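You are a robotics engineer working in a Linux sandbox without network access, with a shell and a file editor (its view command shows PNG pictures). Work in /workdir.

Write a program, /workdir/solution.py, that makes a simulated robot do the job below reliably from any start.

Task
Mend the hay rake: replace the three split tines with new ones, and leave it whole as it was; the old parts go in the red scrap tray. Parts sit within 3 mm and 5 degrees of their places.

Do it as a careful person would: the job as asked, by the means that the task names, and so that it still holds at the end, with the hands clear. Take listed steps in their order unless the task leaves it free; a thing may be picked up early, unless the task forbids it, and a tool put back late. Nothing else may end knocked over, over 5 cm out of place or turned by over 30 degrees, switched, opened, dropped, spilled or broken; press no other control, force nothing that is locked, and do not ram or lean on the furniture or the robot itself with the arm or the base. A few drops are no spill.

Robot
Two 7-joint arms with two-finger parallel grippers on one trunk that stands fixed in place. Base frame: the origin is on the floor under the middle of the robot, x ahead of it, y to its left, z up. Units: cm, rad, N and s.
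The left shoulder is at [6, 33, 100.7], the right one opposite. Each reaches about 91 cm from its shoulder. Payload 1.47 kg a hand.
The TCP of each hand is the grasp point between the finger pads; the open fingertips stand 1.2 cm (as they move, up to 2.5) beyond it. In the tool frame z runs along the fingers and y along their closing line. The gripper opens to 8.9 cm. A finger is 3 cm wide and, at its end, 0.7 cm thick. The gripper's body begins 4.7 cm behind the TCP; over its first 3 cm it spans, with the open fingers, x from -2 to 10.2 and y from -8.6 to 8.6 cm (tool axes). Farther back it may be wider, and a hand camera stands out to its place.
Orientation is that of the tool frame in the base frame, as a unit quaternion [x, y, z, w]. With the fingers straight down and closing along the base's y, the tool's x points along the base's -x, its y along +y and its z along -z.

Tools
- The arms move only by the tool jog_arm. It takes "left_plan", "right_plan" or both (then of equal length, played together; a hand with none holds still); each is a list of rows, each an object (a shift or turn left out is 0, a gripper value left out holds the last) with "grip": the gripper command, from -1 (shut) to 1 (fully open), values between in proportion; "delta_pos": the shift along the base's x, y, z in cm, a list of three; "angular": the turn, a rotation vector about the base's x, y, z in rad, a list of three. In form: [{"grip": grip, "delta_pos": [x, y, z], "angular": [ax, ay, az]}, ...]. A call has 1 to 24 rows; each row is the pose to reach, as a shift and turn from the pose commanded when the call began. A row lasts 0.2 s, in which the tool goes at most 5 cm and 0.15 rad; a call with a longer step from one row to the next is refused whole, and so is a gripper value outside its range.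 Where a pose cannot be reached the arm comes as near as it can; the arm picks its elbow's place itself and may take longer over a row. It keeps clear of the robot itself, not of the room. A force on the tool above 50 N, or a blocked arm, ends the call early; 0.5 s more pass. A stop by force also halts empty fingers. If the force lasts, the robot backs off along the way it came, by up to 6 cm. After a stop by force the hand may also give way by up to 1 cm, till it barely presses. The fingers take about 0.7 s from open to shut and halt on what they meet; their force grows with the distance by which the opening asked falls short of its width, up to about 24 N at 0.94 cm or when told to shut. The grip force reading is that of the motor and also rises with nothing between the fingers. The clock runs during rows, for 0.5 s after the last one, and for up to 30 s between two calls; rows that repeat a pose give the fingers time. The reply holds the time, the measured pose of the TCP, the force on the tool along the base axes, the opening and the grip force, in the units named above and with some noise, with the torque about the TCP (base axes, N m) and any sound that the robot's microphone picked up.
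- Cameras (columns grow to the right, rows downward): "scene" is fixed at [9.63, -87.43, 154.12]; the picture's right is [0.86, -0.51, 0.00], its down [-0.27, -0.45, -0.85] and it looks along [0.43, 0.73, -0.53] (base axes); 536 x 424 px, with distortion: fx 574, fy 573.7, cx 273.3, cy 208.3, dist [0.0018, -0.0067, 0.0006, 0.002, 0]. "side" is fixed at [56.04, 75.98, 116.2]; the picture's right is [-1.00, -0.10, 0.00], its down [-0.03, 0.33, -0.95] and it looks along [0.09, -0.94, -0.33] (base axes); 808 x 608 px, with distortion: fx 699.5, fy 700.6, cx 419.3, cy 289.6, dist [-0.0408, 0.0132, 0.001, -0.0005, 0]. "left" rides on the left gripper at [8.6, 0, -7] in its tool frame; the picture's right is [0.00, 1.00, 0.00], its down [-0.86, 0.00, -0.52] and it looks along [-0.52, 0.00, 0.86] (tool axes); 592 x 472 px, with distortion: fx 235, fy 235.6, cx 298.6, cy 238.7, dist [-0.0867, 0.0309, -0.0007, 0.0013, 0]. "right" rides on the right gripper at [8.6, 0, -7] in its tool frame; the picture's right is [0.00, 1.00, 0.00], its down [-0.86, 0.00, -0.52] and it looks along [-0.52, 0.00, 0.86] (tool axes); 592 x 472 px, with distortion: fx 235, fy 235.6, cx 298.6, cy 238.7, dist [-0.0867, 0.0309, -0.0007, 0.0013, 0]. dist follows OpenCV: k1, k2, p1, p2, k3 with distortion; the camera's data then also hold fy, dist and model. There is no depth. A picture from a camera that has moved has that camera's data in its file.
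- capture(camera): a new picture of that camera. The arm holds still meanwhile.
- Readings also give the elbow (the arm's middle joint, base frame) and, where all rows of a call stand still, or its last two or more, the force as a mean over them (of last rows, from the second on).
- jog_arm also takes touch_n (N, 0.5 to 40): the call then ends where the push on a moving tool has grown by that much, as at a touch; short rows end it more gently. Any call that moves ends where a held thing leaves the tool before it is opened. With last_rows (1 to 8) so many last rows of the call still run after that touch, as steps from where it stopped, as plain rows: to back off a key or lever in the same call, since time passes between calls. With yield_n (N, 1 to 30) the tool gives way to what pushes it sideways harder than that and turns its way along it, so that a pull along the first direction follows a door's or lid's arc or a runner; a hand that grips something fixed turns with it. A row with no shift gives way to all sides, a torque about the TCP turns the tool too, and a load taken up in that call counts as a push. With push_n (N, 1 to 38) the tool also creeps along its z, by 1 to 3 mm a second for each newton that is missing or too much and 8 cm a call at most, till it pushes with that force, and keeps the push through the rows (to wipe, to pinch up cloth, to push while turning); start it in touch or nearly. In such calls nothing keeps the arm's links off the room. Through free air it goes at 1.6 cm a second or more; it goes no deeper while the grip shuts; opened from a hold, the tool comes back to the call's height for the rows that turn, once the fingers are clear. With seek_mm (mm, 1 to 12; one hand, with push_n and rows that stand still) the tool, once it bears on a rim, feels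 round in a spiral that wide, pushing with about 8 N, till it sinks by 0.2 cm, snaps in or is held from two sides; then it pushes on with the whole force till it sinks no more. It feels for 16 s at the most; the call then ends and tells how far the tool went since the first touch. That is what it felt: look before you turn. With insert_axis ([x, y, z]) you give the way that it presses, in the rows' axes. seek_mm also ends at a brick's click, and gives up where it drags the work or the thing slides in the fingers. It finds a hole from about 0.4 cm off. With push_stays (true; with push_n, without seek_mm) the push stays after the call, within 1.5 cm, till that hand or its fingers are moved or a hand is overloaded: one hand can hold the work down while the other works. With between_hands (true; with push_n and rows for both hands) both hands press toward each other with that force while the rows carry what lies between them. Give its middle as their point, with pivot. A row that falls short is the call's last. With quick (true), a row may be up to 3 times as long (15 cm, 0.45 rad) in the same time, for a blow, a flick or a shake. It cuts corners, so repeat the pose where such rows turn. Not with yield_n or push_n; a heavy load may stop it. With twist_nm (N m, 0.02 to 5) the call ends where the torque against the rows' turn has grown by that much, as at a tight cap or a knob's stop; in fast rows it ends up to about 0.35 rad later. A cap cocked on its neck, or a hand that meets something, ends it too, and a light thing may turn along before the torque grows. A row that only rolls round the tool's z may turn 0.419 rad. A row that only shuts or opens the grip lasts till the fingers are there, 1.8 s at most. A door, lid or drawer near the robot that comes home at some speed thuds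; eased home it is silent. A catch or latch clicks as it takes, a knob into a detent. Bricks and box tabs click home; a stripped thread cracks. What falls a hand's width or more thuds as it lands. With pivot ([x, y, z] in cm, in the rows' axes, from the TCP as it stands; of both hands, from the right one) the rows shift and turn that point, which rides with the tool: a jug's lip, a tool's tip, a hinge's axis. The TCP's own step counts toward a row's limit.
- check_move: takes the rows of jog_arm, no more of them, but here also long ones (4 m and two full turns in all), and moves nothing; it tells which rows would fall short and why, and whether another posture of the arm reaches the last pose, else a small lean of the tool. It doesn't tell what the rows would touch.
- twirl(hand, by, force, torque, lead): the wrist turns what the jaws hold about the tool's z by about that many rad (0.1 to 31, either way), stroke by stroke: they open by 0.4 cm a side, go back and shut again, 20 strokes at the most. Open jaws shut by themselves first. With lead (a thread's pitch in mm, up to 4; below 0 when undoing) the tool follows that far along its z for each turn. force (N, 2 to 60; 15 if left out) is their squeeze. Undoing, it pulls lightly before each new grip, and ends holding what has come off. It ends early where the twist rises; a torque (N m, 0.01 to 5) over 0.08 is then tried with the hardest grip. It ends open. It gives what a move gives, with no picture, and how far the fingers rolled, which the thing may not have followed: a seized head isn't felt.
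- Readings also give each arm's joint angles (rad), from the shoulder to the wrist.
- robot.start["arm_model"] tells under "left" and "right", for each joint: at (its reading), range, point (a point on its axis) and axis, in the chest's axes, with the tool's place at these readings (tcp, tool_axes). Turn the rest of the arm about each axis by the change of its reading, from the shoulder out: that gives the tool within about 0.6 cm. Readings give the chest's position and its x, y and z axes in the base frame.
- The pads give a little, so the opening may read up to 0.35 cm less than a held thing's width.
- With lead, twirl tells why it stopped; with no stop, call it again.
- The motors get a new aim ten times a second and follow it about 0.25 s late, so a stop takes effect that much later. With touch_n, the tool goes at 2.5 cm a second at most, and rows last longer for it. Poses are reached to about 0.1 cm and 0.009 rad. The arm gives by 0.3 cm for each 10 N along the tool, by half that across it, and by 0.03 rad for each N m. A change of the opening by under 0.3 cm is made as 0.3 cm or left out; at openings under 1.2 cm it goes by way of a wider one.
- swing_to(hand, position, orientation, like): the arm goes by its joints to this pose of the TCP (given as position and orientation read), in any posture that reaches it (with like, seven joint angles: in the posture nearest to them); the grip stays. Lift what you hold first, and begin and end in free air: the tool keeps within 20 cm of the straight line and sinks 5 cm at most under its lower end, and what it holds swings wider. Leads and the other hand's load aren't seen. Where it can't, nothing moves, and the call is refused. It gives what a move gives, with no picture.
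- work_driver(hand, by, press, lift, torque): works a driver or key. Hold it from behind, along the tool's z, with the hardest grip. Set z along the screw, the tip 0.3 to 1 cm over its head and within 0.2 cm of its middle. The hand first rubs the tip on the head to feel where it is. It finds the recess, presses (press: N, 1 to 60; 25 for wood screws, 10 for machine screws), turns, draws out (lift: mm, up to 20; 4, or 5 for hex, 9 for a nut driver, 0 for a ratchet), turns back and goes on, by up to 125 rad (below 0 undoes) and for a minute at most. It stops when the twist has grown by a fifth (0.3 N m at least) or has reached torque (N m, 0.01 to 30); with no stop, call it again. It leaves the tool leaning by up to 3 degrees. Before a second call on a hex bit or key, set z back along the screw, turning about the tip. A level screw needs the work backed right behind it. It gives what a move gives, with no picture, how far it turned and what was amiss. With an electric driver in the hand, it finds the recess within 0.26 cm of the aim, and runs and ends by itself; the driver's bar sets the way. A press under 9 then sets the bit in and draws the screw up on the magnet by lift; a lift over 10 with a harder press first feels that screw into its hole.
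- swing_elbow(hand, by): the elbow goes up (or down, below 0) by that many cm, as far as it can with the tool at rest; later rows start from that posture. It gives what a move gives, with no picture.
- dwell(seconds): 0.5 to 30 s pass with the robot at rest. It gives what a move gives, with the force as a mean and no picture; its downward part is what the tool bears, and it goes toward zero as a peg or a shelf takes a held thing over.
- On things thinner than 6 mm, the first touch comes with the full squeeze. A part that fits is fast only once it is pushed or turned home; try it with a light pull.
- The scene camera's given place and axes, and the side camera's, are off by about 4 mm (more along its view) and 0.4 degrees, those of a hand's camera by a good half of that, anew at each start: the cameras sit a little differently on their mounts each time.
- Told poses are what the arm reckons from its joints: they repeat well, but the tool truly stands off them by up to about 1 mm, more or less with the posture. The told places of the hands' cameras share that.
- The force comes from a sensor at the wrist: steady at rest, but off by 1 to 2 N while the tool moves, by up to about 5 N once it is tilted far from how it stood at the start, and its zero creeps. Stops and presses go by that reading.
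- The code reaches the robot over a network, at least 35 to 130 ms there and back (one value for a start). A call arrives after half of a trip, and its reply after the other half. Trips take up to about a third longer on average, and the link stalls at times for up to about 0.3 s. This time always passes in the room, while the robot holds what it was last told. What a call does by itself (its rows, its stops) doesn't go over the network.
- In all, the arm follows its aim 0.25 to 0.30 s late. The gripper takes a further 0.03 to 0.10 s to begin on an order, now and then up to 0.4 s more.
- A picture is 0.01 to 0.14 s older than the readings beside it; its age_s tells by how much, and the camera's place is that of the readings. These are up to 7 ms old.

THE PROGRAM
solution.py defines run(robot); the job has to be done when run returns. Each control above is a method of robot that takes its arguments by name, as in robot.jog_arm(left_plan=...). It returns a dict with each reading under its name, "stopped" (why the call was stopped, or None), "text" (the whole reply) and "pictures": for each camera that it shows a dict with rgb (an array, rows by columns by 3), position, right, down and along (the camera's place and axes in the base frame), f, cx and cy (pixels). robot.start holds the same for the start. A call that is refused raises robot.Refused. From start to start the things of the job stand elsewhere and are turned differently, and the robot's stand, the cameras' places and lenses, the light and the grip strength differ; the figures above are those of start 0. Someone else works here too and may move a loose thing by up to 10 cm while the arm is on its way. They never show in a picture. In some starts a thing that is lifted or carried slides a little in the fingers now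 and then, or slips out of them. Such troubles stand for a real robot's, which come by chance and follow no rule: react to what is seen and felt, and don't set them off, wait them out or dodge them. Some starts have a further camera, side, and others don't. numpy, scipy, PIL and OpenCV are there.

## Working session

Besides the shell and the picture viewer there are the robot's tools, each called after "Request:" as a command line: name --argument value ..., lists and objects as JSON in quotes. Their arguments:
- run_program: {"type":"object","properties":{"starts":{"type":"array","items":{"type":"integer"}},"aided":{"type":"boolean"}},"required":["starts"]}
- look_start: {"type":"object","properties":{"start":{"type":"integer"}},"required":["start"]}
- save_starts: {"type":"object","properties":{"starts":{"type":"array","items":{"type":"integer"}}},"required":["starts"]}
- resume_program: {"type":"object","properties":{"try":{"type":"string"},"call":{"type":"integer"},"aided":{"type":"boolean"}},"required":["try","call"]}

Start 0 reads:
clock: 0.0
left_position: [36.57, 13.96, 110.05]
left_orientation: [0.0, 1.0, 0.0, 0.0]
left_contact_force: [0.0, 0.0, 0.0]
left_wrist_torque: [0.0, 0.0, 0.0]
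left_grip_width: 8.88
left_grasp_force: 0.1
left_joint angles: [0.775, -0.398, -0.171, 2.042, -0.066, 1.494, -2.519]
left_elbow: [1.9, 38.29, 129.7]
right_position: [36.77, -13.51, 109.48]
right_orientation: [-0.001, 1.0, 0.001, 0.001]
right_contact_force: [0.0, 0.0, 0.0]
right_wrist_torque: [0.0, 0.0, 0.0]
right_grip_width: 8.88
right_grasp_force: 0.0
right_joint angles: [1.018, -0.415, -0.353, 2.053, -0.141, 1.478, -2.438]
right_elbow: [3.72, -40.19, 129.5]
chest position: [0.0, -0.0, 100.69]
chest axes: [[1.0, 0.0, 0.0], [0.0, 1.0, 0.0], [0.0, 0.0, 1.0]]
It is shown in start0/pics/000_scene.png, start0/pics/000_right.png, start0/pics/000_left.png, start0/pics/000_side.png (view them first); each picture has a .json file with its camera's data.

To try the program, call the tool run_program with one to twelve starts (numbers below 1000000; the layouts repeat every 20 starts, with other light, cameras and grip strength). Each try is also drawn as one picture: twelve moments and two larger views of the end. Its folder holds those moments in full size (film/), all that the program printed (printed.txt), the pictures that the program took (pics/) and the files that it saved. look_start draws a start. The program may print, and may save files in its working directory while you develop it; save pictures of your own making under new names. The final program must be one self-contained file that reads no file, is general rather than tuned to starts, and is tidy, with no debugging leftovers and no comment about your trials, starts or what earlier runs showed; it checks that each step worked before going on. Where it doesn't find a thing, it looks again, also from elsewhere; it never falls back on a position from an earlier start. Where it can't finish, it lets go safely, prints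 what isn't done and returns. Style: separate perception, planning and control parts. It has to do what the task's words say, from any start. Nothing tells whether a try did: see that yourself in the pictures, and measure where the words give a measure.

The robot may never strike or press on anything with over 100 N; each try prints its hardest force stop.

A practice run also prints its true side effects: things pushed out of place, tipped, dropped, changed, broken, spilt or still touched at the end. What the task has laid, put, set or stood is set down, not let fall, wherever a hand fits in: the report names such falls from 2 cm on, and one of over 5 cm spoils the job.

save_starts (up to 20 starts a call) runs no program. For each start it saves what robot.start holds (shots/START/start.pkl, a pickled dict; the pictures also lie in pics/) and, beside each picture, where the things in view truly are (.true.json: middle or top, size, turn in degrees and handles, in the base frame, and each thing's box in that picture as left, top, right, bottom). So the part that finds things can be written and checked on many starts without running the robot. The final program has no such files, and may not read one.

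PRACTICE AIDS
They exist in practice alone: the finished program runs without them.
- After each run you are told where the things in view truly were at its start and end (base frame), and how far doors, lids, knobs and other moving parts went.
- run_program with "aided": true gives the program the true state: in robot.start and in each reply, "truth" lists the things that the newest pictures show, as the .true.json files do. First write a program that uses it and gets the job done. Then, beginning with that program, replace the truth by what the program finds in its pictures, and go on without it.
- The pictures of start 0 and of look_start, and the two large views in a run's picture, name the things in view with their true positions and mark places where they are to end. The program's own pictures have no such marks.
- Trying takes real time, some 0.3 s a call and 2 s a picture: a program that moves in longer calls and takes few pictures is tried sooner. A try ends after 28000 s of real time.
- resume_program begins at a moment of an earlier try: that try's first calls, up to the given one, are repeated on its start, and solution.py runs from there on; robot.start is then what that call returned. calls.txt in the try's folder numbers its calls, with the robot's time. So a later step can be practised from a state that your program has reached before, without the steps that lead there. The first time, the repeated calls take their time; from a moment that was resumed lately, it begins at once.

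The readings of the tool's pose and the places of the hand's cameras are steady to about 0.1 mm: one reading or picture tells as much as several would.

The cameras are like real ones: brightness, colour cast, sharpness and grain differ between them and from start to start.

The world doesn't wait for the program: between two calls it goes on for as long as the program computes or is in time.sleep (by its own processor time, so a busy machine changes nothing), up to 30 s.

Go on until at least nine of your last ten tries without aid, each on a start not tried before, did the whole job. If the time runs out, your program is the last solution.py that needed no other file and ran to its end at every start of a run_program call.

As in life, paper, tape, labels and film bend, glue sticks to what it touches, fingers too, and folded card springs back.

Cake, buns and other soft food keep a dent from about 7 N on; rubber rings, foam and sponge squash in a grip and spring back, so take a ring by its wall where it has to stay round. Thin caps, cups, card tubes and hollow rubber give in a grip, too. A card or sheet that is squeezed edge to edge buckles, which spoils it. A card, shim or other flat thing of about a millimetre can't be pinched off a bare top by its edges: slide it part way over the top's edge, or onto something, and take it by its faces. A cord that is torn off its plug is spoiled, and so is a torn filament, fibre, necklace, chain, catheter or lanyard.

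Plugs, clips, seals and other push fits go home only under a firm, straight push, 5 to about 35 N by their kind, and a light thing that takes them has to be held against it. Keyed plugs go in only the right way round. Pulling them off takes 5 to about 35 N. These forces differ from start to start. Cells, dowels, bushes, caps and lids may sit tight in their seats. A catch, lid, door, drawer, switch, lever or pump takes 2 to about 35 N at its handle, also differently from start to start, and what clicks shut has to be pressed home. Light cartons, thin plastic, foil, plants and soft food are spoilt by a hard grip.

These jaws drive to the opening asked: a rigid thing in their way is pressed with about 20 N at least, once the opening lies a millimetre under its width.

```bash
cd /workdir; ls -laR . | head -50; cat start0/pics/*.json; nproc; python3 -c "import cv2, numpy, scipy; print(cv2.__version__, numpy.__version__, scipy.__version__)"
```

```text
.:
total 16
drwxr-xr-x  4 agent agent 4096 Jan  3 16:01 .
drwxr-xr-x 22 root  root  4096 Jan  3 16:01 ..
drwxr-xr-x  2 agent agent 4096 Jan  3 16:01 pics
drwxr-xr-x  3 agent agent 4096 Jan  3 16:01 start0

./pics:
total 8
drwxr-xr-x 2 agent agent 4096 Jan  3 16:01 .
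drwxr-xr-x 4 agent agent 4096 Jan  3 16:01 ..

./start0:
total 12
drwxr-xr-x 3 agent agent 4096 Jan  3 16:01 .
drwxr-xr-x 4 agent agent 4096 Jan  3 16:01 ..
drwxr-xr-x 2 agent agent 4096 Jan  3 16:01 pics

./start0/pics:
total 1840
drwxr-xr-x 2 agent agent   4096 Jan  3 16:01 .
drwxr-xr-x 3 agent agent   4096 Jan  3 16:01 ..
-rw-r--r-- 1 agent agent    273 Jan  1  1970 000_left.json
-rw-r--r-- 1 agent agent 361988 Jan  1  1970 000_left.png
-rw-r--r-- 1 agent agent    273 Jan  1  1970 000_right.json
-rw-r--r-- 1 agent agent 424282 Jan  1  1970 000_right.png
-rw-r--r-- 1 agent agent    272 Jan  1  1970 000_scene.json
-rw-r--r-- 1 agent agent 338291 Jan  1  1970 000_scene.png
-rw-r--r-- 1 agent agent    274 Jan  1  1970 000_side.json
-rw-r--r-- 1 agent agent 727310 Jan  1  1970 000_side.png
{"position": [27.95, 14.01, 117.12], "right": [-0.0001, 1.0, 0.0007], "down": [0.8557, -0.0002, 0.5175], "along": [0.5175, 0.0007, -0.8557], "f": 235.0, "cx": 298.6, "cy": 238.7, "fy": 235.6, "dist": [-0.0867, 0.0309, -0.0007, 0.0013, 0], "model": "radial", "age_s": 0.123}{"position": [28.24, -13.56, 116.45], "right": [-0.0018, 1.0, 0.0023], "down": [0.8539, 0.0003, 0.5205], "along": [0.5205, 0.0029, -0.8539], "f": 235.0, "cx": 298.6, "cy": 238.7, "fy": 235.6, "dist": [-0.0867, 0.0309, -0.0007, 0.0013, 0], "model": "radial", "age_s": 0.109}{"position": [9.63, -87.43, 154.12], "right": [0.8626, -0.506, 0.0], "down": [-0.2663, -0.4539, -0.8503], "along": [0.4302, 0.7335, -0.5263], "f": 574.0, "cx": 273.3, "cy": 208.3, "fy": 573.7, "dist": [0.0018, -0.0067, 0.0006, 0.002, 0], "model": "radial", "age_s": 0.104}{"position": [56.04, 75.98, 116.2], "right": [-0.9952, -0.0977, 0.0], "down": [-0.0319, 0.3253, -0.9451], "along": [0.0923, -0.9406, -0.3268], "f": 699.5, "cx": 419.3, "cy": 289.6, "fy":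 700.6, "dist": [-0.0408, 0.0132, 0.001, -0.0005, 0], "model": "radial", "age_s": 0.119}2
4.12.0 2.3.5 1.16.1
```

View /workdir/start0/pics/000_scene.png

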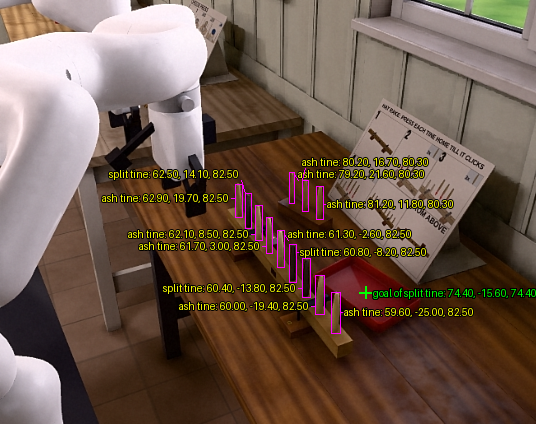

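View /workdir/start0/pics/000_right.png

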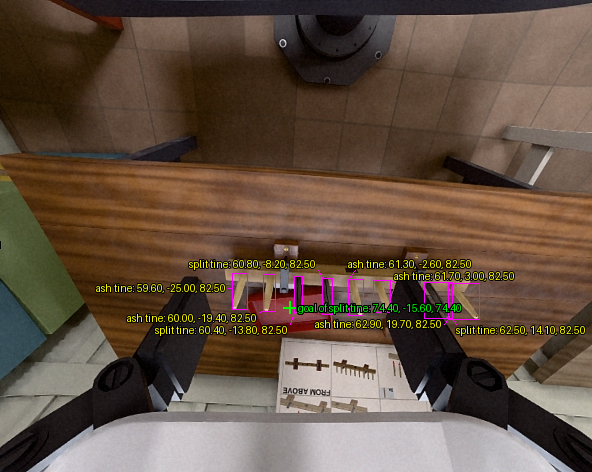

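View /workdir/start0/pics/000_left.png

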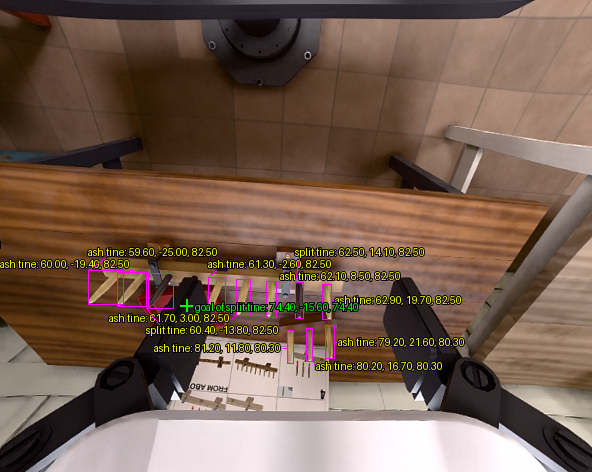

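View /workdir/start0/pics/000_side.png

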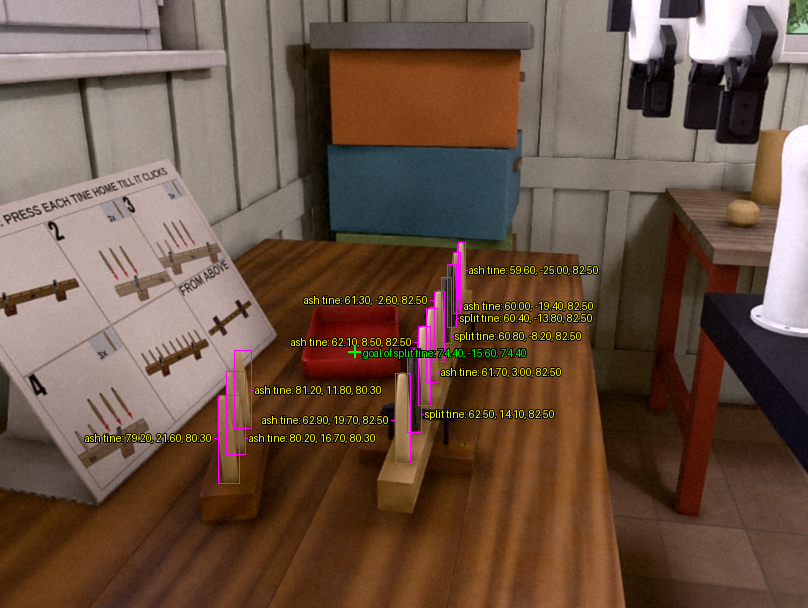

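Request:
save_starts --starts '[0,1,2,3,4,5,6,7,8,9,10,11,12,13,14,15,16,17,18,19]'

```text
shots/0: start.pkl, pics/000_scene.true.json, pics/000_right.true.json, pics/000_left.true.json, pics/000_side.true.json
shots/1: start.pkl, pics/000_scene.true.json, pics/000_right.true.json, pics/000_left.true.json, pics/000_side.true.json
shots/2: start.pkl, pics/000_scene.true.json, pics/000_right.true.json, pics/000_left.true.json, pics/000_side.true.json
shots/3: start.pkl, pics/000_scene.true.json, pics/000_right.true.json, pics/000_left.true.json, pics/000_side.true.json
shots/4: start.pkl, pics/000_scene.true.json, pics/000_right.true.json, pics/000_left.true.json, pics/000_side.true.json
shots/5: start.pkl, pics/000_scene.true.json, pics/000_right.true.json, pics/000_left.true.json, pics/000_side.true.json
shots/6: start.pkl, pics/000_scene.true.json, pics/000_right.true.json, pics/000_left.true.json, pics/000_side.true.json
shots/7: start.pkl, pics/000_scene.true.json, pics/000_right.true.json, pics/000_left.true.json, pics/000_side.true.json
shots/8: start.pkl, pics/000_scene.true.json, pics/000_right.true.json, pics/000_left.true.json, pics/000_side.true.json
shots/9: start.pkl, pics/000_scene.true.json, pics/000_right.true.json, pics/000_left.true.json, pics/000_side.true.json
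shots/10: start.pkl, pics/000_scene.true.json, pics/000_right.true.json, pics/000_left.true.json, pics/000_side.true.json
shots/11: start.pkl, pics/000_scene.true.json, pics/000_right.true.json, pics/000_left.true.json, pics/000_side.true.json
shots/12: start.pkl, pics/000_scene.true.json, pics/000_right.true.json, pics/000_left.true.json, pics/000_side.true.json
shots/13: start.pkl, pics/000_scene.true.json, pics/000_right.true.json, pics/000_left.true.json, pics/000_side.true.json
shots/14: start.pkl, pics/000_scene.true.json, pics/000_right.true.json, pics/000_left.true.json, pics/000_side.true.json
shots/15: start.pkl, pics/000_scene.true.json, pics/000_right.true.json, pics/000_left.true.json, pics/000_side.true.json
shots/16: start.pkl, pics/000_scene.true.json, pics/000_right.true.json, pics/000_left.true.json, pics/000_side.true.json
shots/17: start.pkl, pics/000_scene.true.json, pics/000_right.true.json, pics/000_left.true.json, pics/000_side.true.json
shots/18: start.pkl, pics/000_scene.true.json, pics/000_right.true.json, pics/000_left.true.json, pics/000_side.true.json
shots/19: start.pkl, pics/000_scene.true.json, pics/000_right.true.json, pics/000_left.true.json, pics/000_side.true.json
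```

```bash
cd /workdir; ls -R shots/0; python3 - <<'E'
import pickle, json, numpy as np
d=pickle.load(open('shots/0/start.pkl','rb'))
for k,v in d.items():
    if k=='pictures':
        for c,p in v.items():
            print(c,{kk:(vv if kk!='rgb' else vv.shape) for kk,vv in p.items()})
    else: print(k,repr(v))
print(open('shots/0/pics/000_scene.true.json').read())
E
```

```text
shots/0:
pics
start.pkl

shots/0/pics:
000_left.json
000_left.png
000_left.true.json
000_right.json
000_right.png
000_right.true.json
000_scene.json
000_scene.png
000_scene.true.json
000_side.json
000_side.png
000_side.true.json
stopped None
text 'clock: 0.0\nleft_position: [36.57, 13.96, 110.05]\nleft_orientation: [0.0, 1.0, 0.0, 0.0]\nleft_contact_force: [0.0, 0.0, 0.0]\nleft_wrist_torque: [0.0, 0.0, 0.0]\nleft_grip_width: 8.88\nleft_grasp_force: 0.1\nleft_joint angles: [0.775, -0.398, -0.171, 2.042, -0.066, 1.494, -2.519]\nleft_elbow: [1.9, 38.29, 129.7]\nright_position: [36.77, -13.51, 109.48]\nright_orientation: [-0.001, 1.0, 0.001, 0.001]\nright_contact_force: [0.0, 0.0, 0.0]\nright_wrist_torque: [0.0, 0.0, 0.0]\nright_grip_width: 8.88\nright_grasp_force: 0.0\nright_joint angles: [1.018, -0.415, -0.353, 2.053, -0.141, 1.478, -2.438]\nright_elbow: [3.72, -40.19, 129.5]\nchest position: [0.0, -0.0, 100.69]\nchest axes: [[1.0, 0.0, 0.0], [0.0, 1.0, 0.0], [0.0, 0.0, 1.0]]'
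clock 0.0
left_position [36.57, 13.96, 110.05]
left_orientation [0.0, 1.0, 0.0, 0.0]
left_contact_force [0.0, 0.0, 0.0]
left_wrist_torque [0.0, 0.0, 0.0]
left_grip_width 8.88
left_grasp_force 0.1
left_joint angles [0.775, -0.398, -0.171, 2.042, -0.066, 1.494, -2.519]
left_elbow [1.9, 38.29, 129.7]
right_position [36.77, -13.51, 109.48]
right_orientation [-0.001, 1.0, 0.001, 0.001]
right_contact_force [0.0, 0.0, 0.0]
right_wrist_torque [0.0, 0.0, 0.0]
right_grip_width 8.88
right_grasp_force 0.0
right_joint angles [1.018, -0.415, -0.353, 2.053, -0.141, 1.478, -2.438]
right_elbow [3.72, -40.19, 129.5]
chest position [0.0, -0.0, 100.69]
chest axes [[1.0, 0.0, 0.0], [0.0, 1.0, 0.0], [0.0, 0.0, 1.0]]
scene {'position': array([  9.63, -87.43, 154.12]), 'right': array([ 0.8626, -0.506 ,  0.    ]), 'down': array([-0.2663, -0.4539, -0.8503]), 'along': array([ 0.4302,  0.7335, -0.5263]), 'f': 574.0, 'cx': 273.3, 'cy': 208.3, 'fy': 573.7, 'dist': array([ 0.0018, -0.0067,  0.0006,  0.002 ,  0.    ]), 'model': 'radial', 'age_s': 0.104, 'rgb': (424, 536, 3)}
right {'position': array([ 28.24, -13.56, 116.45]), 'right': array([-0.0018,  1.    ,  0.0023]), 'down': array([8.539e-01, 3.000e-04, 5.205e-01]), 'along': array([ 0.5205,  0.0029, -0.8539]), 'f': 235.0, 'cx': 298.6, 'cy': 238.7, 'fy': 235.6, 'dist': array([-0.0867,  0.0309, -0.0007,  0.0013,  0.    ]), 'model': 'radial', 'age_s': 0.109, 'rgb': (472, 592, 3)}
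left {'position': array([ 27.95,  14.01, 117.12]), 'right': array([-1.e-04,  1.e+00,  7.e-04]), 'down': array([ 8.557e-01, -2.000e-04,  5.175e-01]), 'along': array([ 5.175e-01,  7.000e-04, -8.557e-01]), 'f': 235.0, 'cx': 298.6, 'cy': 238.7, 'fy': 235.6, 'dist': array([-0.0867,  0.0309, -0.0007,  0.0013,  0.    ]), 'model': 'radial', 'age_s': 0.123, 'rgb': (472, 592, 3)}
side {'position': array([ 56.04,  75.98, 116.2 ]), 'right': array([-0.9952, -0.0977,  0.    ]), 'down': array([-0.0319,  0.3253, -0.9451]), 'along': array([ 0.0923, -0.9406, -0.3268]), 'f': 699.5, 'cx': 419.3, 'cy': 289.6, 'fy': 700.6, 'dist': array([-0.0408,  0.0132,  0.001 , -0.0005,  0.    ]), 'model': 'radial', 'age_s': 0.119, 'rgb': (608, 808, 3)}
arm_model {'left': {'at': [0.77528, -0.39863, -0.17052, 2.04256, -0.06597, 1.4933, -2.51851], 'range': [[-3.05433, 3.05433], [-2.02458, 2.05949], [-3.05433, 3.05433], [-0.05236, 3.15905], [-3.05433, 3.05433], [-1.65806, 3.10669], [-3.05433, 3.05433]], 'point': [[6.0, 33.0, 0.0], [6.0, 33.0, 0.0], [-2.12, 40.96, 27.0], [1.91, 38.26, 29.01], [30.43, 18.4, 34.05], [30.43, 18.4, 34.05], [36.59, 13.97, 24.34]], 'axis': [[0.0, 0.0, -1.0], [0.6999, 0.7142, 0.0], [0.2772, -0.2716, -0.9216], [0.578, 0.8134, -0.0659], [-0.8096, 0.5817, 0.0781], [0.5835, 0.8121, -0.0001], [0.0006, -0.0003, 1.0]], 'slides': [False, False, False, False, False, False, False], 'tcp': [36.58, 13.97, 9.36], 'tool_axes': [[-1.0, 0.0, 0.0006], [0.0, 1.0, 0.0003], [-0.0006, 0.0003, -1.0]]}, 'right': {'at': [1.01753, -0.41521, -0.35308, 2.05233, -0.14067, 1.47917, -2.4391], 'range': [[-3.05433, 3.05433], [-2.02458, 2.05949], [-3.05433, 3.05433], [-0.05236, 3.15905], [-3.05433, 3.05433], [-1.65806, 3.10669], [-3.05433, 3.05433]], 'point': [[6.0, -33.0, 0.0], [6.0, -33.0, 0.0], [-0.21, -43.05, 26.81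], [3.7, -40.17, 28.8], [30.91, -18.46, 33.41], [30.91, -18.46, 33.41], [36.73, -13.52, 23.74]], 'axis': [[0.0, 0.0, 1.0], [-0.8508, 0.5255, 0.0], [-0.2119, -0.3432, 0.9151], [-0.632, 0.7623, 0.1395], [0.7588, 0.6453, -0.0884], [-0.6479, 0.7618, -0.0002], [0.0026, 0.0019, -1.0]], 'slides': [False, False, False, False, False, False, False], 'tcp': [36.77, -13.49, 8.76], 'tool_axes': [[-1.0, -0.0022, -0.0026], [-0.0022, 1.0, 0.0019], [0.0026, 0.0019, -1.0]]}}
{"time_s": 0.0, "things": [{"name": "ash tine", "centre": [62.9, 19.7, 82.5], "size": [1.4, 1.4, 11.0], "yaw": -94.0, "tilt": 0, "foot_top_z": [77.0, 88.0], "box": [235, 184, 242, 217]}, {"name": "ash tine", "centre": [79.2, 21.6, 80.3], "size": [1.4, 1.4, 11.0], "yaw": -78.0, "tilt": 0, "foot_top_z": [74.8, 85.8], "box": [289, 172, 294, 203]}, {"name": "ash tine", "centre": [62.1, 8.5, 82.5], "size": [1.4, 1.4, 11.0], "yaw": -94.0, "tilt": 0, "foot_top_z": [77.0, 88.0], "box": [255, 205, 262, 240]}, {"name": "ash tine", "centre": [61.7, 3.0, 82.5], "size": [1.4, 1.4, 11.0], "yaw": -94.0, "tilt": 0, "foot_top_z": [77.0, 88.0], "box": [266, 217, 272, 253]}, {"name": "ash tine", "centre": [61.3, -2.6, 82.5], "size": [1.4, 1.4, 11.0], "yaw": -94.0, "tilt": 0, "foot_top_z": [77.0, 88.0], "box": [277, 230, 284, 267]}, {"name": "ash tine", "centre": [80.2, 16.7, 80.3], "size": [1.4, 1.4, 11.0], "yaw": -78.0, "tilt": 0, "foot_top_z": [74.8, 85.8], "box": [302, 180, 308, 211]}, {"name": "ash tine", "centre": [81.2, 11.8, 80.3], "size": [1.4, 1.4, 11.0], "yaw": -78.0, "tilt": 0, "foot_top_z": [74.8, 85.8], "box": [316, 186, 323, 219]}, {"name": "ash tine", "centre": [60.0, -19.4, 82.5], "size": [1.4, 1.4, 11.0], "yaw": -94.0, "tilt": 0, "foot_top_z": [77.0, 88.0], "box": [315, 275, 324, 314]}, {"name": "ash tine", "centre": [59.6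, -25.0, 82.5], "size": [1.4, 1.4, 11.0], "yaw": -94.0, "tilt": 0, "foot_top_z": [77.0, 88.0], "box": [331, 292, 340, 333]}, {"name": "split tine", "centre": [62.5, 14.1, 82.5], "size": [1.4, 1.4, 11.0], "yaw": -94.0, "tilt": 0, "foot_top_z": [77.0, 88.0], "box": [245, 193, 251, 228]}, {"name": "split tine", "centre": [60.8, -8.2, 82.5], "size": [1.4, 1.4, 11.0], "yaw": -94.0, "tilt": 0, "foot_top_z": [77.0, 88.0], "box": [289, 244, 296, 282]}, {"name": "split tine", "centre": [60.4, -13.8, 82.5], "size": [1.4, 1.4, 11.0], "yaw": -94.0, "tilt": 0, "foot_top_z": [77.0, 88.0], "box": [302, 258, 310, 297]}, {"name": "red scrap tray", "top": [74.4, -15.6, 74.4], "size": [18.4, 11.4], "yaw": 98.0}]}
```

```bash
cd /workdir; mkdir -p view; python3 - <<'E'
import pickle, json, numpy as np, cv2
for cam in ['scene','side','left','right']:
    ims=[]
    for s in range(20):
        d=pickle.load(open(f'shots/{s}/start.pkl','rb'))
        p=d['pictures'].get(cam)
        im=cv2.resize(p['rgb'][:,:,::-1],(480,380),interpolation=cv2.INTER_AREA) if p else np.zeros((380,480,3),np.uint8)
        im=im.copy(); cv2.putText(im,str(s),(5,25),0,0.9,(0,255,255),2)
        ims.append(im)
    cv2.imwrite(f'view/all_{cam}.png',np.vstack([np.hstack(ims[i*4:i*4+4]) for i in range(5)]))
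for s in range(20):
    d=pickle.load(open(f'shots/{s}/start.pkl','rb'))
    th={}
    for c in d['pictures']:
        for t in json.load(open(f'shots/{s}/pics/000_{c}.true.json'))['things']:
            th[(t['name'],tuple(t.get('centre',t.get('top'))))]=t
    print('==',s,list(d['pictures']),d['left_position'],d['right_position'],d['chest position'], [ (c,p['rgb'].shape[:2],p['f']) for c,p in d['pictures'].items()], d['pictures']['scene']['position'])
    L=sorted(th.values(),key=lambda t:(t.get('foot_top_z',[0])[0],t.get('centre',t.get('top'))[1]))
    print('  '+' '.join(f"{t['name'][0]}{t.get('centre',t.get('top'))}" for t in L))
    print('  ',set((t['name'],tuple(t['size']),t['yaw']) for t in L))
E
```

```text
== 0 ['scene', 'right', 'left', 'side'] [36.57, 13.96, 110.05] [36.77, -13.51, 109.48] [0.0, -0.0, 100.69] [('scene', (424, 536), 574.0), ('right', (472, 592), 235.0), ('left', (472, 592), 235.0), ('side', (608, 808), 699.5)] [  9.63 -87.43 154.12]
  r[74.4, -15.6, 74.4] a[81.2, 11.8, 80.3] a[80.2, 16.7, 80.3] a[79.2, 21.6, 80.3] a[59.6, -25.0, 82.5] a[60.0, -19.4, 82.5] s[60.4, -13.8, 82.5] s[60.8, -8.2, 82.5] a[61.3, -2.6, 82.5] a[61.7, 3.0, 82.5] a[62.1, 8.5, 82.5] s[62.5, 14.1, 82.5] a[62.9, 19.7, 82.5]
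   {('ash tine', (1.4, 1.4, 11.0), -78.0), ('ash tine', (1.4, 1.4, 11.0), -94.0), ('split tine', (1.4, 1.4, 11.0), -94.0), ('red scrap tray', (18.4, 11.4), 98.0)}
== 1 ['scene', 'right', 'left', 'side'] [43.17, 34.09, 103.06] [38.56, -6.87, 105.47] [-0.01, 0.01, 100.68] [('scene', (424, 536), 457.1), ('right', (472, 592), 235.0), ('left', (472, 592), 235.0), ('side', (608, 808), 801.6)] [ 45.52  72.14 154.6 ]
  r[59.9, -22.0, 74.4] r[59.9, -22.0, 75.5] t[68.9, 38.3, 75.5] a[70.3, 33.5, 80.3] a[68.9, 38.3, 80.3] a[67.5, 43.1, 80.3] a[49.2, -13.2, 82.5] a[49.8, -7.7, 82.5] s[50.4, -2.1, 82.5] s[50.9, 3.5, 82.5] a[51.5, 9.0, 82.5] a[52.0, 14.6, 82.5] a[52.6, 20.2, 82.5] s[53.2, 25.8, 82.5] a[53.7, 31.3, 82.5]
   {('red scrap tray', (18.4, 11.4), -96.0), ('split tine', (1.4, 1.4, 11.0), -96.0), ('red scrap tray', (20.0, 13.0, 3.0), -96.0), ('tine block', (15.0, 5.0, 3.0), -74.0), ('ash tine', (1.4, 1.4, 11.0), -74.0), ('ash tine', (1.4, 1.4, 11.0), -96.0)}
== 2 ['scene', 'right', 'left', 'side'] [38.47, 25.72, 108.92] [38.78, -5.38, 109.29] [-0.0, -0.01, 100.7] [('scene', (424, 536), 574.0), ('right', (472, 592), 235.0), ('left', (472, 592), 235.0), ('side', (608, 808), 801.6)] [  1.53  97.42 168.52]
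  r[64.1, -19.5, 74.4] t[63.1, 41.5, 75.5] a[64.2, 36.7, 80.3] a[63.1, 41.5, 80.3] a[61.9, 46.4, 80.3] a[52.0, -12.9, 82.5] a[51.5, -7.4, 82.5] s[51.0, -1.8, 82.5] s[50.5, 3.8, 82.5] a[50.0, 9.4, 82.5] a[49.5, 15.0, 82.5] a[49.0, 20.5, 82.5] s[48.5, 26.1, 82.5] a[48.0, 31.7, 82.5]
   {('red scrap tray', (18.4, 11.4), -85.0), ('ash tine', (1.4, 1.4, 11.0), -85.0), ('tine block', (15.0, 5.0, 3.0), -77.0), ('split tine', (1.4, 1.4, 11.0), -85.0), ('ash tine', (1.4, 1.4, 11.0), -77.0)}
== 3 ['scene', 'right', 'left', 'side'] [46.23, 44.43, 101.2] [51.14, -3.9, 104.57] [0.01, -0.0, 100.71] [('scene', (424, 536), 422.8), ('right', (472, 592), 235.0), ('left', (472, 592), 235.0), ('side', (608, 808), 801.6)] [ 87.99  62.32 151.64]
  r[61.2, -14.5, 74.4] r[61.2, -14.5, 75.5] h[82.0, 3.1, 87.3] t[66.6, 39.8, 75.5] a[65.8, 34.9, 80.3] a[66.6, 39.8, 80.3] a[67.3, 44.8, 80.3] a[49.6, -7.1, 82.5] a[49.6, -1.5, 82.5] s[49.5, 4.1, 82.5] s[49.4, 9.7, 82.5] a[49.3, 15.3, 82.5] a[49.2, 20.9, 82.5] a[49.1, 26.5, 82.5] s[49.1, 32.1, 82.5] a[49.0, 37.7, 82.5]
   {('red scrap tray', (18.4, 11.4), -89.0), ('split tine', (1.4, 1.4, 11.0), -89.0), ('red scrap tray', (20.0, 13.0, 3.0), -89.0), ('tine block', (15.0, 5.0, 3.0), -99.0), ('ash tine', (1.4, 1.4, 11.0), -89.0), ('hay rake leaflet', (42.0, 19.3, 26.5), -85.0), ('ash tine', (1.4, 1.4, 11.0), -99.0)}
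== 4 ['scene', 'right', 'left', 'side'] [39.94, 23.35, 108.46] [42.94, -17.2, 106.38] [0.01, -0.01, 100.7] [('scene', (424, 536), 394.3), ('right', (472, 592), 235.0), ('left', (472, 592), 235.0), ('side', (608, 808), 801.6)] [ 86.09 -39.45 162.55]
  r[54.9, -28.1, 74.4] r[54.9, -28.1, 75.5] h[77.5, -0.1, 87.3] t[55.1, 36.1, 75.5] a[56.4, 31.3, 80.3] a[55.1, 36.1, 80.3] a[53.8, 40.9, 80.3] a[43.8, -20.0, 82.5] a[44.1, -14.4, 82.5] s[44.3, -8.8, 82.5] s[44.6, -3.2, 82.5] a[44.8, 2.4, 82.5] a[45.1, 8.0, 82.5] a[45.4, 13.5, 82.5] s[45.6, 19.1, 82.5] a[45.9, 24.7, 82.5]
   {('red scrap tray', (18.4, 11.4), -93.0), ('split tine', (1.4, 1.4, 11.0), -93.0), ('hay rake leaflet', (42.0, 19.3, 26.5), -100.0), ('ash tine', (1.4, 1.4, 11.0), -75.0), ('red scrap tray', (20.0, 13.0, 3.0), -93.0), ('ash tine', (1.4, 1.4, 11.0), -93.0), ('tine block', (15.0, 5.0, 3.0), -75.0)}
== 5 ['scene', 'right', 'left', 'side'] [42.67, 32.08, 100.97] [38.77, -5.49, 110.4] [0.01, -0.0, 100.7] [('scene', (424, 536), 380.3), ('right', (472, 592), 235.0), ('left', (472, 592), 235.0), ('side', (608, 808), 801.6)] [ 84.28 -41.05 158.12]
  r[59.5, -19.7, 74.4] r[59.5, -19.7, 75.5] t[59.2, 40.2, 75.5] a[61.5, 35.8, 80.3] a[59.2, 40.2, 80.3] a[56.8, 44.6, 80.3] a[48.2, -11.6, 82.5] a[48.4, -6.0, 82.5] s[48.7, -0.5, 82.5] s[48.9, 5.1, 82.5] a[49.1, 10.7, 82.5] a[49.3, 16.3, 82.5] a[49.5, 21.9, 82.5] s[49.7, 27.5, 82.5] a[49.9, 33.1, 82.5]
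   {('ash tine', (1.4, 1.4, 11.0), -61.0), ('red scrap tray', (20.0, 13.0, 3.0), -92.0), ('split tine', (1.4, 1.4, 11.0), -92.0), ('tine block', (15.0, 5.0, 3.0), -61.0), ('ash tine', (1.4, 1.4, 11.0), -92.0), ('red scrap tray', (18.4, 11.4), -92.0)}
== 6 ['scene', 'right', 'left', 'side'] [41.63, 20.25, 106.02] [44.58, -12.42, 105.29] [0.01, -0.0, 100.7] [('scene', (424, 536), 397.0), ('right', (472, 592), 235.0), ('left', (472, 592), 235.0), ('side', (608, 808), 801.6)] [ 74.28 -61.38 150.19]
  r[62.3, -23.3, 74.4] r[62.3, -23.3, 75.5] t[59.4, 31.0, 75.5] a[62.6, 27.2, 80.3] a[59.4, 31.0, 80.3] a[56.1, 34.8, 80.3] a[50.5, -16.2, 82.5] a[50.2, -10.6, 82.5] s[49.9, -5.1, 82.5] s[49.6, 0.5, 82.5] a[49.3, 6.1, 82.5] a[49.1, 11.7, 82.5] a[48.8, 17.3, 82.5] s[48.5, 22.9, 82.5] a[48.2, 28.5, 82.5]
   {('ash tine', (1.4, 1.4, 11.0), -87.0), ('tine block', (15.0, 5.0, 3.0), -50.0), ('red scrap tray', (18.4, 11.4), -87.0), ('split tine', (1.4, 1.4, 11.0), -87.0), ('ash tine', (1.4, 1.4, 11.0), -50.0), ('red scrap tray', (20.0, 13.0, 3.0), -87.0)}
== 7 ['scene', 'right', 'left', 'side'] [43.14, 16.74, 105.76] [43.46, -15.94, 105.81] [-0.0, 0.01, 100.7] [('scene', (424, 536), 485.7), ('right', (472, 592), 235.0), ('left', (472, 592), 235.0), ('side', (608, 808), 801.6)] [ 57.59  73.03 134.8 ]
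  r[58.7, -31.3, 74.4] r[58.7, -31.3, 75.5] t[62.2, 24.7, 75.5] a[62.4, 19.8, 80.3] a[62.2, 24.7, 80.3] a[62.1, 29.7, 80.3] a[48.1, -22.4, 82.5] a[48.7, -16.9, 82.5] s[49.4, -11.3, 82.5] s[50.0, -5.7, 82.5] a[50.6, -0.2, 82.5] a[51.2, 5.4, 82.5] a[51.9, 10.9, 82.5] s[52.5, 16.5, 82.5] a[53.1, 22.1, 82.5]
   {('red scrap tray', (18.4, 11.4), -96.0), ('tine block', (15.0, 5.0, 3.0), -88.0), ('split tine', (1.4, 1.4, 11.0), -96.0), ('ash tine', (1.4, 1.4, 11.0), -88.0), ('red scrap tray', (20.0, 13.0, 3.0), -96.0), ('ash tine', (1.4, 1.4, 11.0), -96.0)}
== 8 ['scene', 'right', 'left', 'side'] [37.58, 10.95, 108.08] [49.06, -25.92, 101.55] [-0.01, -0.01, 100.69] [('scene', (424, 536), 574.0), ('right', (472, 592), 235.0), ('left', (472, 592), 235.0), ('side', (608, 808), 801.6)] [ 13.06  89.88 157.45]
  r[54.0, -31.1, 74.4] r[54.0, -31.1, 75.5] h[81.9, -3.7, 87.3] t[63.5, 16.4, 75.5] a[64.8, 11.6, 80.3] a[63.5, 16.4, 80.3] a[62.3, 21.2, 80.3] a[42.7, -23.2, 82.5] a[42.9, -17.6, 82.5] s[43.0, -12.0, 82.5] s[43.2, -6.4, 82.5] a[43.4, -0.8, 82.5] a[43.5, 4.8, 82.5] a[43.7, 10.4, 82.5] s[43.8, 16.0, 82.5] a[44.0, 21.6, 82.5]
   {('red scrap tray', (20.0, 13.0, 3.0), -92.0), ('split tine', (1.4, 1.4, 11.0), -92.0), ('tine block', (15.0, 5.0, 3.0), -76.0), ('ash tine', (1.4, 1.4, 11.0), -76.0), ('ash tine', (1.4, 1.4, 11.0), -92.0), ('hay rake leaflet', (42.0, 19.3, 26.5), -91.0), ('red scrap tray', (18.4, 11.4), -92.0)}
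== 9 ['scene', 'right', 'left', 'side'] [44.47, 29.57, 103.05] [43.6, -15.54, 101.92] [-0.0, -0.0, 100.71] [('scene', (424, 536), 386.4), ('right', (472, 592), 235.0), ('left', (472, 592), 235.0), ('side', (608, 808), 755.5)] [ 80.89 -35.92 165.84]
  r[61.5, -22.4, 74.4] r[61.5, -22.4, 75.5] t[58.0, 39.9, 75.5] a[56.0, 35.4, 80.3] a[58.0, 39.9, 80.3] a[60.0, 44.5, 80.3] a[49.4, -15.7, 82.5] a[49.0, -10.1, 82.5] s[48.6, -4.5, 82.5] s[48.1, 1.1, 82.5] a[47.7, 6.6, 82.5] a[47.3, 12.2, 82.5] a[46.8, 17.8, 82.5] s[46.4, 23.4, 82.5] a[46.0, 29.0, 82.5]
   {('split tine', (1.4, 1.4, 11.0), -86.0), ('ash tine', (1.4, 1.4, 11.0), -113.0), ('red scrap tray', (20.0, 13.0, 3.0), -86.0), ('ash tine', (1.4, 1.4, 11.0), -86.0), ('tine block', (15.0, 5.0, 3.0), -113.0), ('red scrap tray', (18.4, 11.4), -86.0)}
== 10 ['scene', 'right', 'left', 'side'] [48.97, 22.26, 105.76] [37.72, -10.49, 107.4] [-0.02, -0.0, 100.7] [('scene', (424, 536), 554.1), ('right', (472, 592), 235.0), ('left', (472, 592), 235.0), ('side', (608, 808), 801.6)] [ 34.5  -48.29 158.22]
  r[68.8, -21.5, 74.4] t[71.3, 24.1, 75.5] a[73.2, 19.5, 80.3] a[71.3, 24.1, 80.3] a[69.4, 28.8, 80.3] a[57.0, -14.5, 82.5] a[56.7, -8.9, 82.5] s[56.4, -3.3, 82.5] s[56.1, 2.3, 82.5] a[55.8, 7.8, 82.5] a[55.5, 13.4, 82.5] a[55.2, 19.0, 82.5] s[54.9, 24.6, 82.5] a[54.6, 30.2, 82.5]
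   {('ash tine', (1.4, 1.4, 11.0), -87.0), ('ash tine', (1.4, 1.4, 11.0), -68.0), ('red scrap tray', (18.4, 11.4), -87.0), ('split tine', (1.4, 1.4, 11.0), -87.0), ('tine block', (15.0, 5.0, 3.0), -68.0)}
== 11 ['scene', 'right', 'left', 'side'] [45.52, 27.84, 101.16] [42.65, -18.05, 106.89] [-0.01, -0.0, 100.7] [('scene', (424, 536), 468.8), ('right', (472, 592), 235.0), ('left', (472, 592), 235.0), ('side', (608, 808), 779.9)] [ 73.39  69.27 146.76]
  r[58.1, -26.0, 74.4] r[58.1, -26.0, 75.5] h[73.6, 14.7, 87.3] t[51.1, 36.1, 75.5] a[51.2, 31.1, 80.3] a[51.1, 36.1, 80.3] a[51.0, 41.1, 80.3] a[46.1, -19.4, 82.5] a[45.6, -13.8, 82.5] s[45.1, -8.2, 82.5] s[44.7, -2.6, 82.5] a[44.2, 3.0, 82.5] a[43.8, 8.5, 82.5] a[43.3, 14.1, 82.5] s[42.8, 19.7, 82.5] a[42.4, 25.3, 82.5]
   {('red scrap tray', (20.0, 13.0, 3.0), -85.0), ('split tine', (1.4, 1.4, 11.0), -85.0), ('hay rake leaflet', (42.0, 19.3, 26.5), -90.0), ('tine block', (15.0, 5.0, 3.0), -89.0), ('ash tine', (1.4, 1.4, 11.0), -85.0), ('red scrap tray', (18.4, 11.4), -85.0), ('ash tine', (1.4, 1.4, 11.0), -89.0)}
== 12 ['scene', 'right', 'left', 'side'] [42.99, 17.13, 107.44] [43.09, -16.89, 105.09] [-0.0, -0.01, 100.7] [('scene', (424, 536), 386.1), ('right', (472, 592), 235.0), ('left', (472, 592), 235.0), ('side', (608, 808), 801.6)] [ 82.22 -51.93 156.4 ]
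  r[59.2, -27.5, 74.4] r[59.2, -27.5, 75.5] t[58.6, 29.9, 75.5] a[57.2, 25.1, 80.3] a[58.6, 29.9, 80.3] a[59.9, 34.7, 80.3] a[48.0, -19.4, 82.5] a[48.3, -13.8, 82.5] s[48.5, -8.3, 82.5] s[48.8, -2.7, 82.5] a[49.0, 2.9, 82.5] a[49.3, 8.5, 82.5] a[49.5, 14.1, 82.5] s[49.8, 19.7, 82.5] a[50.0, 25.3, 82.5]
   {('ash tine', (1.4, 1.4, 11.0), -106.0), ('red scrap tray', (18.4, 11.4), -93.0), ('split tine', (1.4, 1.4, 11.0), -93.0), ('tine block', (15.0, 5.0, 3.0), -106.0), ('red scrap tray', (20.0, 13.0, 3.0), -93.0), ('ash tine', (1.4, 1.4, 11.0), -93.0)}
== 13 ['scene', 'right', 'left', 'side'] [39.99, 32.09, 105.94] [39.05, -3.63, 105.37] [0.02, 0.01, 100.7] [('scene', (424, 536), 496.8), ('right', (472, 592), 235.0), ('left', (472, 592), 235.0), ('side', (608, 808), 801.6)] [ 99.68  50.02 154.96]
  r[63.5, -15.5, 74.4] r[63.5, -15.5, 75.5] t[61.9, 41.2, 75.5] a[65.0, 37.2, 80.3] a[61.9, 41.2, 80.3] a[58.8, 45.1, 80.3] a[51.8, -8.1, 82.5] a[51.7, -2.5, 82.5] s[51.6, 3.0, 82.5] s[51.5, 8.6, 82.5] a[51.4, 14.2, 82.5] a[51.3, 19.8, 82.5] a[51.2, 25.4, 82.5] s[51.1, 31.0, 82.5] a[51.0, 36.6, 82.5]
   {('red scrap tray', (18.4, 11.4), -89.0), ('split tine', (1.4, 1.4, 11.0), -89.0), ('ash tine', (1.4, 1.4, 11.0), -52.0), ('red scrap tray', (20.0, 13.0, 3.0), -89.0), ('tine block', (15.0, 5.0, 3.0), -52.0), ('ash tine', (1.4, 1.4, 11.0), -89.0)}
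== 14 ['scene', 'right', 'left', 'side'] [46.17, 32.47, 106.05] [38.55, -6.91, 107.15] [0.01, -0.01, 100.71] [('scene', (424, 536), 426.3), ('right', (472, 592), 235.0), ('left', (472, 592), 235.0), ('side', (608, 808), 801.6)] [ 44.73 -67.5  144.41]
  r[58.6, -21.9, 74.4] r[58.6, -21.9, 75.5] t[54.3, 23.5, 75.5] a[55.9, 18.8, 80.3] a[54.3, 23.5, 80.3] a[52.7, 28.3, 80.3] a[46.4, -15.4, 82.5] a[45.9, -9.8, 82.5] s[45.3, -4.3, 82.5] s[44.8, 1.3, 82.5] a[44.3, 6.9, 82.5] a[43.8, 12.5, 82.5] a[43.2, 18.0, 82.5] s[42.7, 23.6, 82.5] a[42.2, 29.2, 82.5]
   {('red scrap tray', (20.0, 13.0, 3.0), -85.0), ('tine block', (15.0, 5.0, 3.0), -72.0), ('ash tine', (1.4, 1.4, 11.0), -72.0), ('split tine', (1.4, 1.4, 11.0), -85.0), ('ash tine', (1.4, 1.4, 11.0), -85.0), ('red scrap tray', (18.4, 11.4), -85.0)}
== 15 ['scene', 'right', 'left', 'side'] [34.16, 35.62, 110.63] [46.22, -2.04, 104.33] [0.0, -0.0, 100.7] [('scene', (424, 536), 491.3), ('right', (472, 592), 235.0), ('left', (472, 592), 235.0), ('side', (608, 808), 801.6)] [ 31.23  88.37 146.37]
  r[57.2, -12.3, 74.4] r[57.2, -12.3, 75.5] t[52.3, 50.1, 75.5] a[51.1, 45.3, 80.3] a[52.3, 50.1, 80.3] a[53.5, 55.0, 80.3] a[45.3, -5.4, 82.5] a[44.9, 0.2, 82.5] s[44.6, 5.8, 82.5] s[44.3, 11.4, 82.5] a[44.0, 17.0, 82.5] a[43.7, 22.6, 82.5] a[43.3, 28.1, 82.5] s[43.0, 33.7, 82.5] a[42.7, 39.3, 82.5]
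   {('ash tine', (1.4, 1.4, 11.0), -87.0), ('ash tine', (1.4, 1.4, 11.0), -104.0), ('red scrap tray', (18.4, 11.4), -87.0), ('split tine', (1.4, 1.4, 11.0), -87.0), ('red scrap tray', (20.0, 13.0, 3.0), -87.0), ('tine block', (15.0, 5.0, 3.0), -104.0)}
== 16 ['scene', 'right', 'left', 'side'] [43.13, 16.78, 104.7] [42.82, -17.53, 104.35] [0.01, 0.02, 100.71] [('scene', (424, 536), 574.0), ('right', (472, 592), 235.0), ('left', (472, 592), 235.0), ('side', (608, 808), 801.6)] [ 20.    59.35 149.92]
  r[58.1, -26.4, 74.4] r[58.1, -26.4, 75.5] h[80.6, 7.4, 87.3] t[60.5, 27.9, 75.5] a[61.8, 23.0, 80.3] a[60.5, 27.9, 80.3] a[59.2, 32.7, 80.3] a[46.5, -19.1, 82.5] a[46.4, -13.5, 82.5] s[46.3, -7.9, 82.5] s[46.2, -2.3, 82.5] a[46.0, 3.3, 82.5] a[45.9, 8.9, 82.5] a[45.8, 14.5, 82.5] s[45.7, 20.1, 82.5] a[45.6, 25.7, 82.5]
   {('red scrap tray', (18.4, 11.4), -89.0), ('split tine', (1.4, 1.4, 11.0), -89.0), ('ash tine', (1.4, 1.4, 11.0), -75.0), ('red scrap tray', (20.0, 13.0, 3.0), -89.0), ('hay rake leaflet', (42.0, 19.3, 26.5), -88.0), ('ash tine', (1.4, 1.4, 11.0), -89.0), ('tine block', (15.0, 5.0, 3.0), -75.0)}
== 17 ['scene', 'right', 'left', 'side'] [42.21, 32.67, 105.58] [44.9, -11.17, 101.34] [-0.0, 0.01, 100.69] [('scene', (424, 536), 477.0), ('right', (472, 592), 235.0), ('left', (472, 592), 235.0), ('side', (608, 808), 801.6)] [ 45.95  86.42 136.25]
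  r[64.6, -20.5, 74.4] r[64.6, -20.5, 75.5] t[58.8, 40.3, 75.5] a[60.9, 35.7, 80.3] a[58.8, 40.3, 80.3] a[56.7, 44.8, 80.3] a[52.8, -13.4, 82.5] a[52.6, -7.8, 82.5] s[52.3, -2.2, 82.5] s[52.1, 3.4, 82.5] a[51.8, 9.0, 82.5] a[51.6, 14.6, 82.5] a[51.3, 20.2, 82.5] s[51.0, 25.8, 82.5] a[50.8, 31.4, 82.5]
   {('ash tine', (1.4, 1.4, 11.0), -87.0), ('ash tine', (1.4, 1.4, 11.0), -65.0), ('red scrap tray', (18.4, 11.4), -87.0), ('split tine', (1.4, 1.4, 11.0), -87.0), ('red scrap tray', (20.0, 13.0, 3.0), -87.0), ('tine block', (15.0, 5.0, 3.0), -65.0)}
== 18 ['scene', 'right', 'left', 'side'] [42.71, 17.84, 105.6] [38.15, -8.91, 109.12] [0.0, -0.01, 100.7] [('scene', (424, 536), 574.0), ('right', (472, 592), 235.0), ('left', (472, 592), 235.0), ('side', (608, 808), 801.6)] [  2.75  65.94 146.77]
  r[56.1, -27.5, 74.4] r[56.1, -27.5, 75.5] h[80.4, 11.8, 87.3] t[51.3, 39.3, 75.5] a[53.0, 34.6, 80.3] a[51.3, 39.3, 80.3] a[49.7, 44.0, 80.3] a[45.5, -18.7, 82.5] a[46.1, -13.1, 82.5] s[46.7, -7.5, 82.5] s[47.4, -2.0, 82.5] a[48.0, 3.6, 82.5] a[48.6, 9.2, 82.5] a[49.2, 14.7, 82.5] s[49.8, 20.3, 82.5] a[50.4, 25.9, 82.5]
   {('red scrap tray', (18.4, 11.4), -96.0), ('ash tine', (1.4, 1.4, 11.0), -71.0), ('hay rake leaflet', (42.0, 19.3, 26.5), -99.0), ('split tine', (1.4, 1.4, 11.0), -96.0), ('red scrap tray', (20.0, 13.0, 3.0), -96.0), ('tine block', (15.0, 5.0, 3.0), -71.0), ('ash tine', (1.4, 1.4, 11.0), -96.0)}
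== 19 ['scene', 'right', 'left', 'side'] [34.49, 61.17, 105.5] [44.48, -12.76, 105.68] [0.0, -0.02, 100.69] [('scene', (424, 536), 574.0), ('right', (472, 592), 235.0), ('left', (472, 592), 235.0), ('side', (608, 808), 801.6)] [ 50.7   80.98 165.95]
  r[75.0, -6.9, 74.4] r[75.0, -6.9, 75.5] a[71.0, 25.8, 80.3] a[72.9, 30.4, 80.3] a[74.8, 35.0, 80.3] a[60.0, -23.7, 82.5] a[60.4, -18.1, 82.5] s[60.7, -12.5, 82.5] s[61.1, -6.9, 82.5] a[61.4, -1.3, 82.5] a[61.8, 4.3, 82.5] a[62.2, 9.8, 82.5] s[62.5, 15.4, 82.5] a[62.9, 21.0, 82.5]
   {('ash tine', (1.4, 1.4, 11.0), -94.0), ('red scrap tray', (18.4, 11.4), 93.0), ('split tine', (1.4, 1.4, 11.0), -94.0), ('red scrap tray', (20.0, 13.0, 3.0), 93.0), ('ash tine', (1.4, 1.4, 11.0), -112.0)}
```

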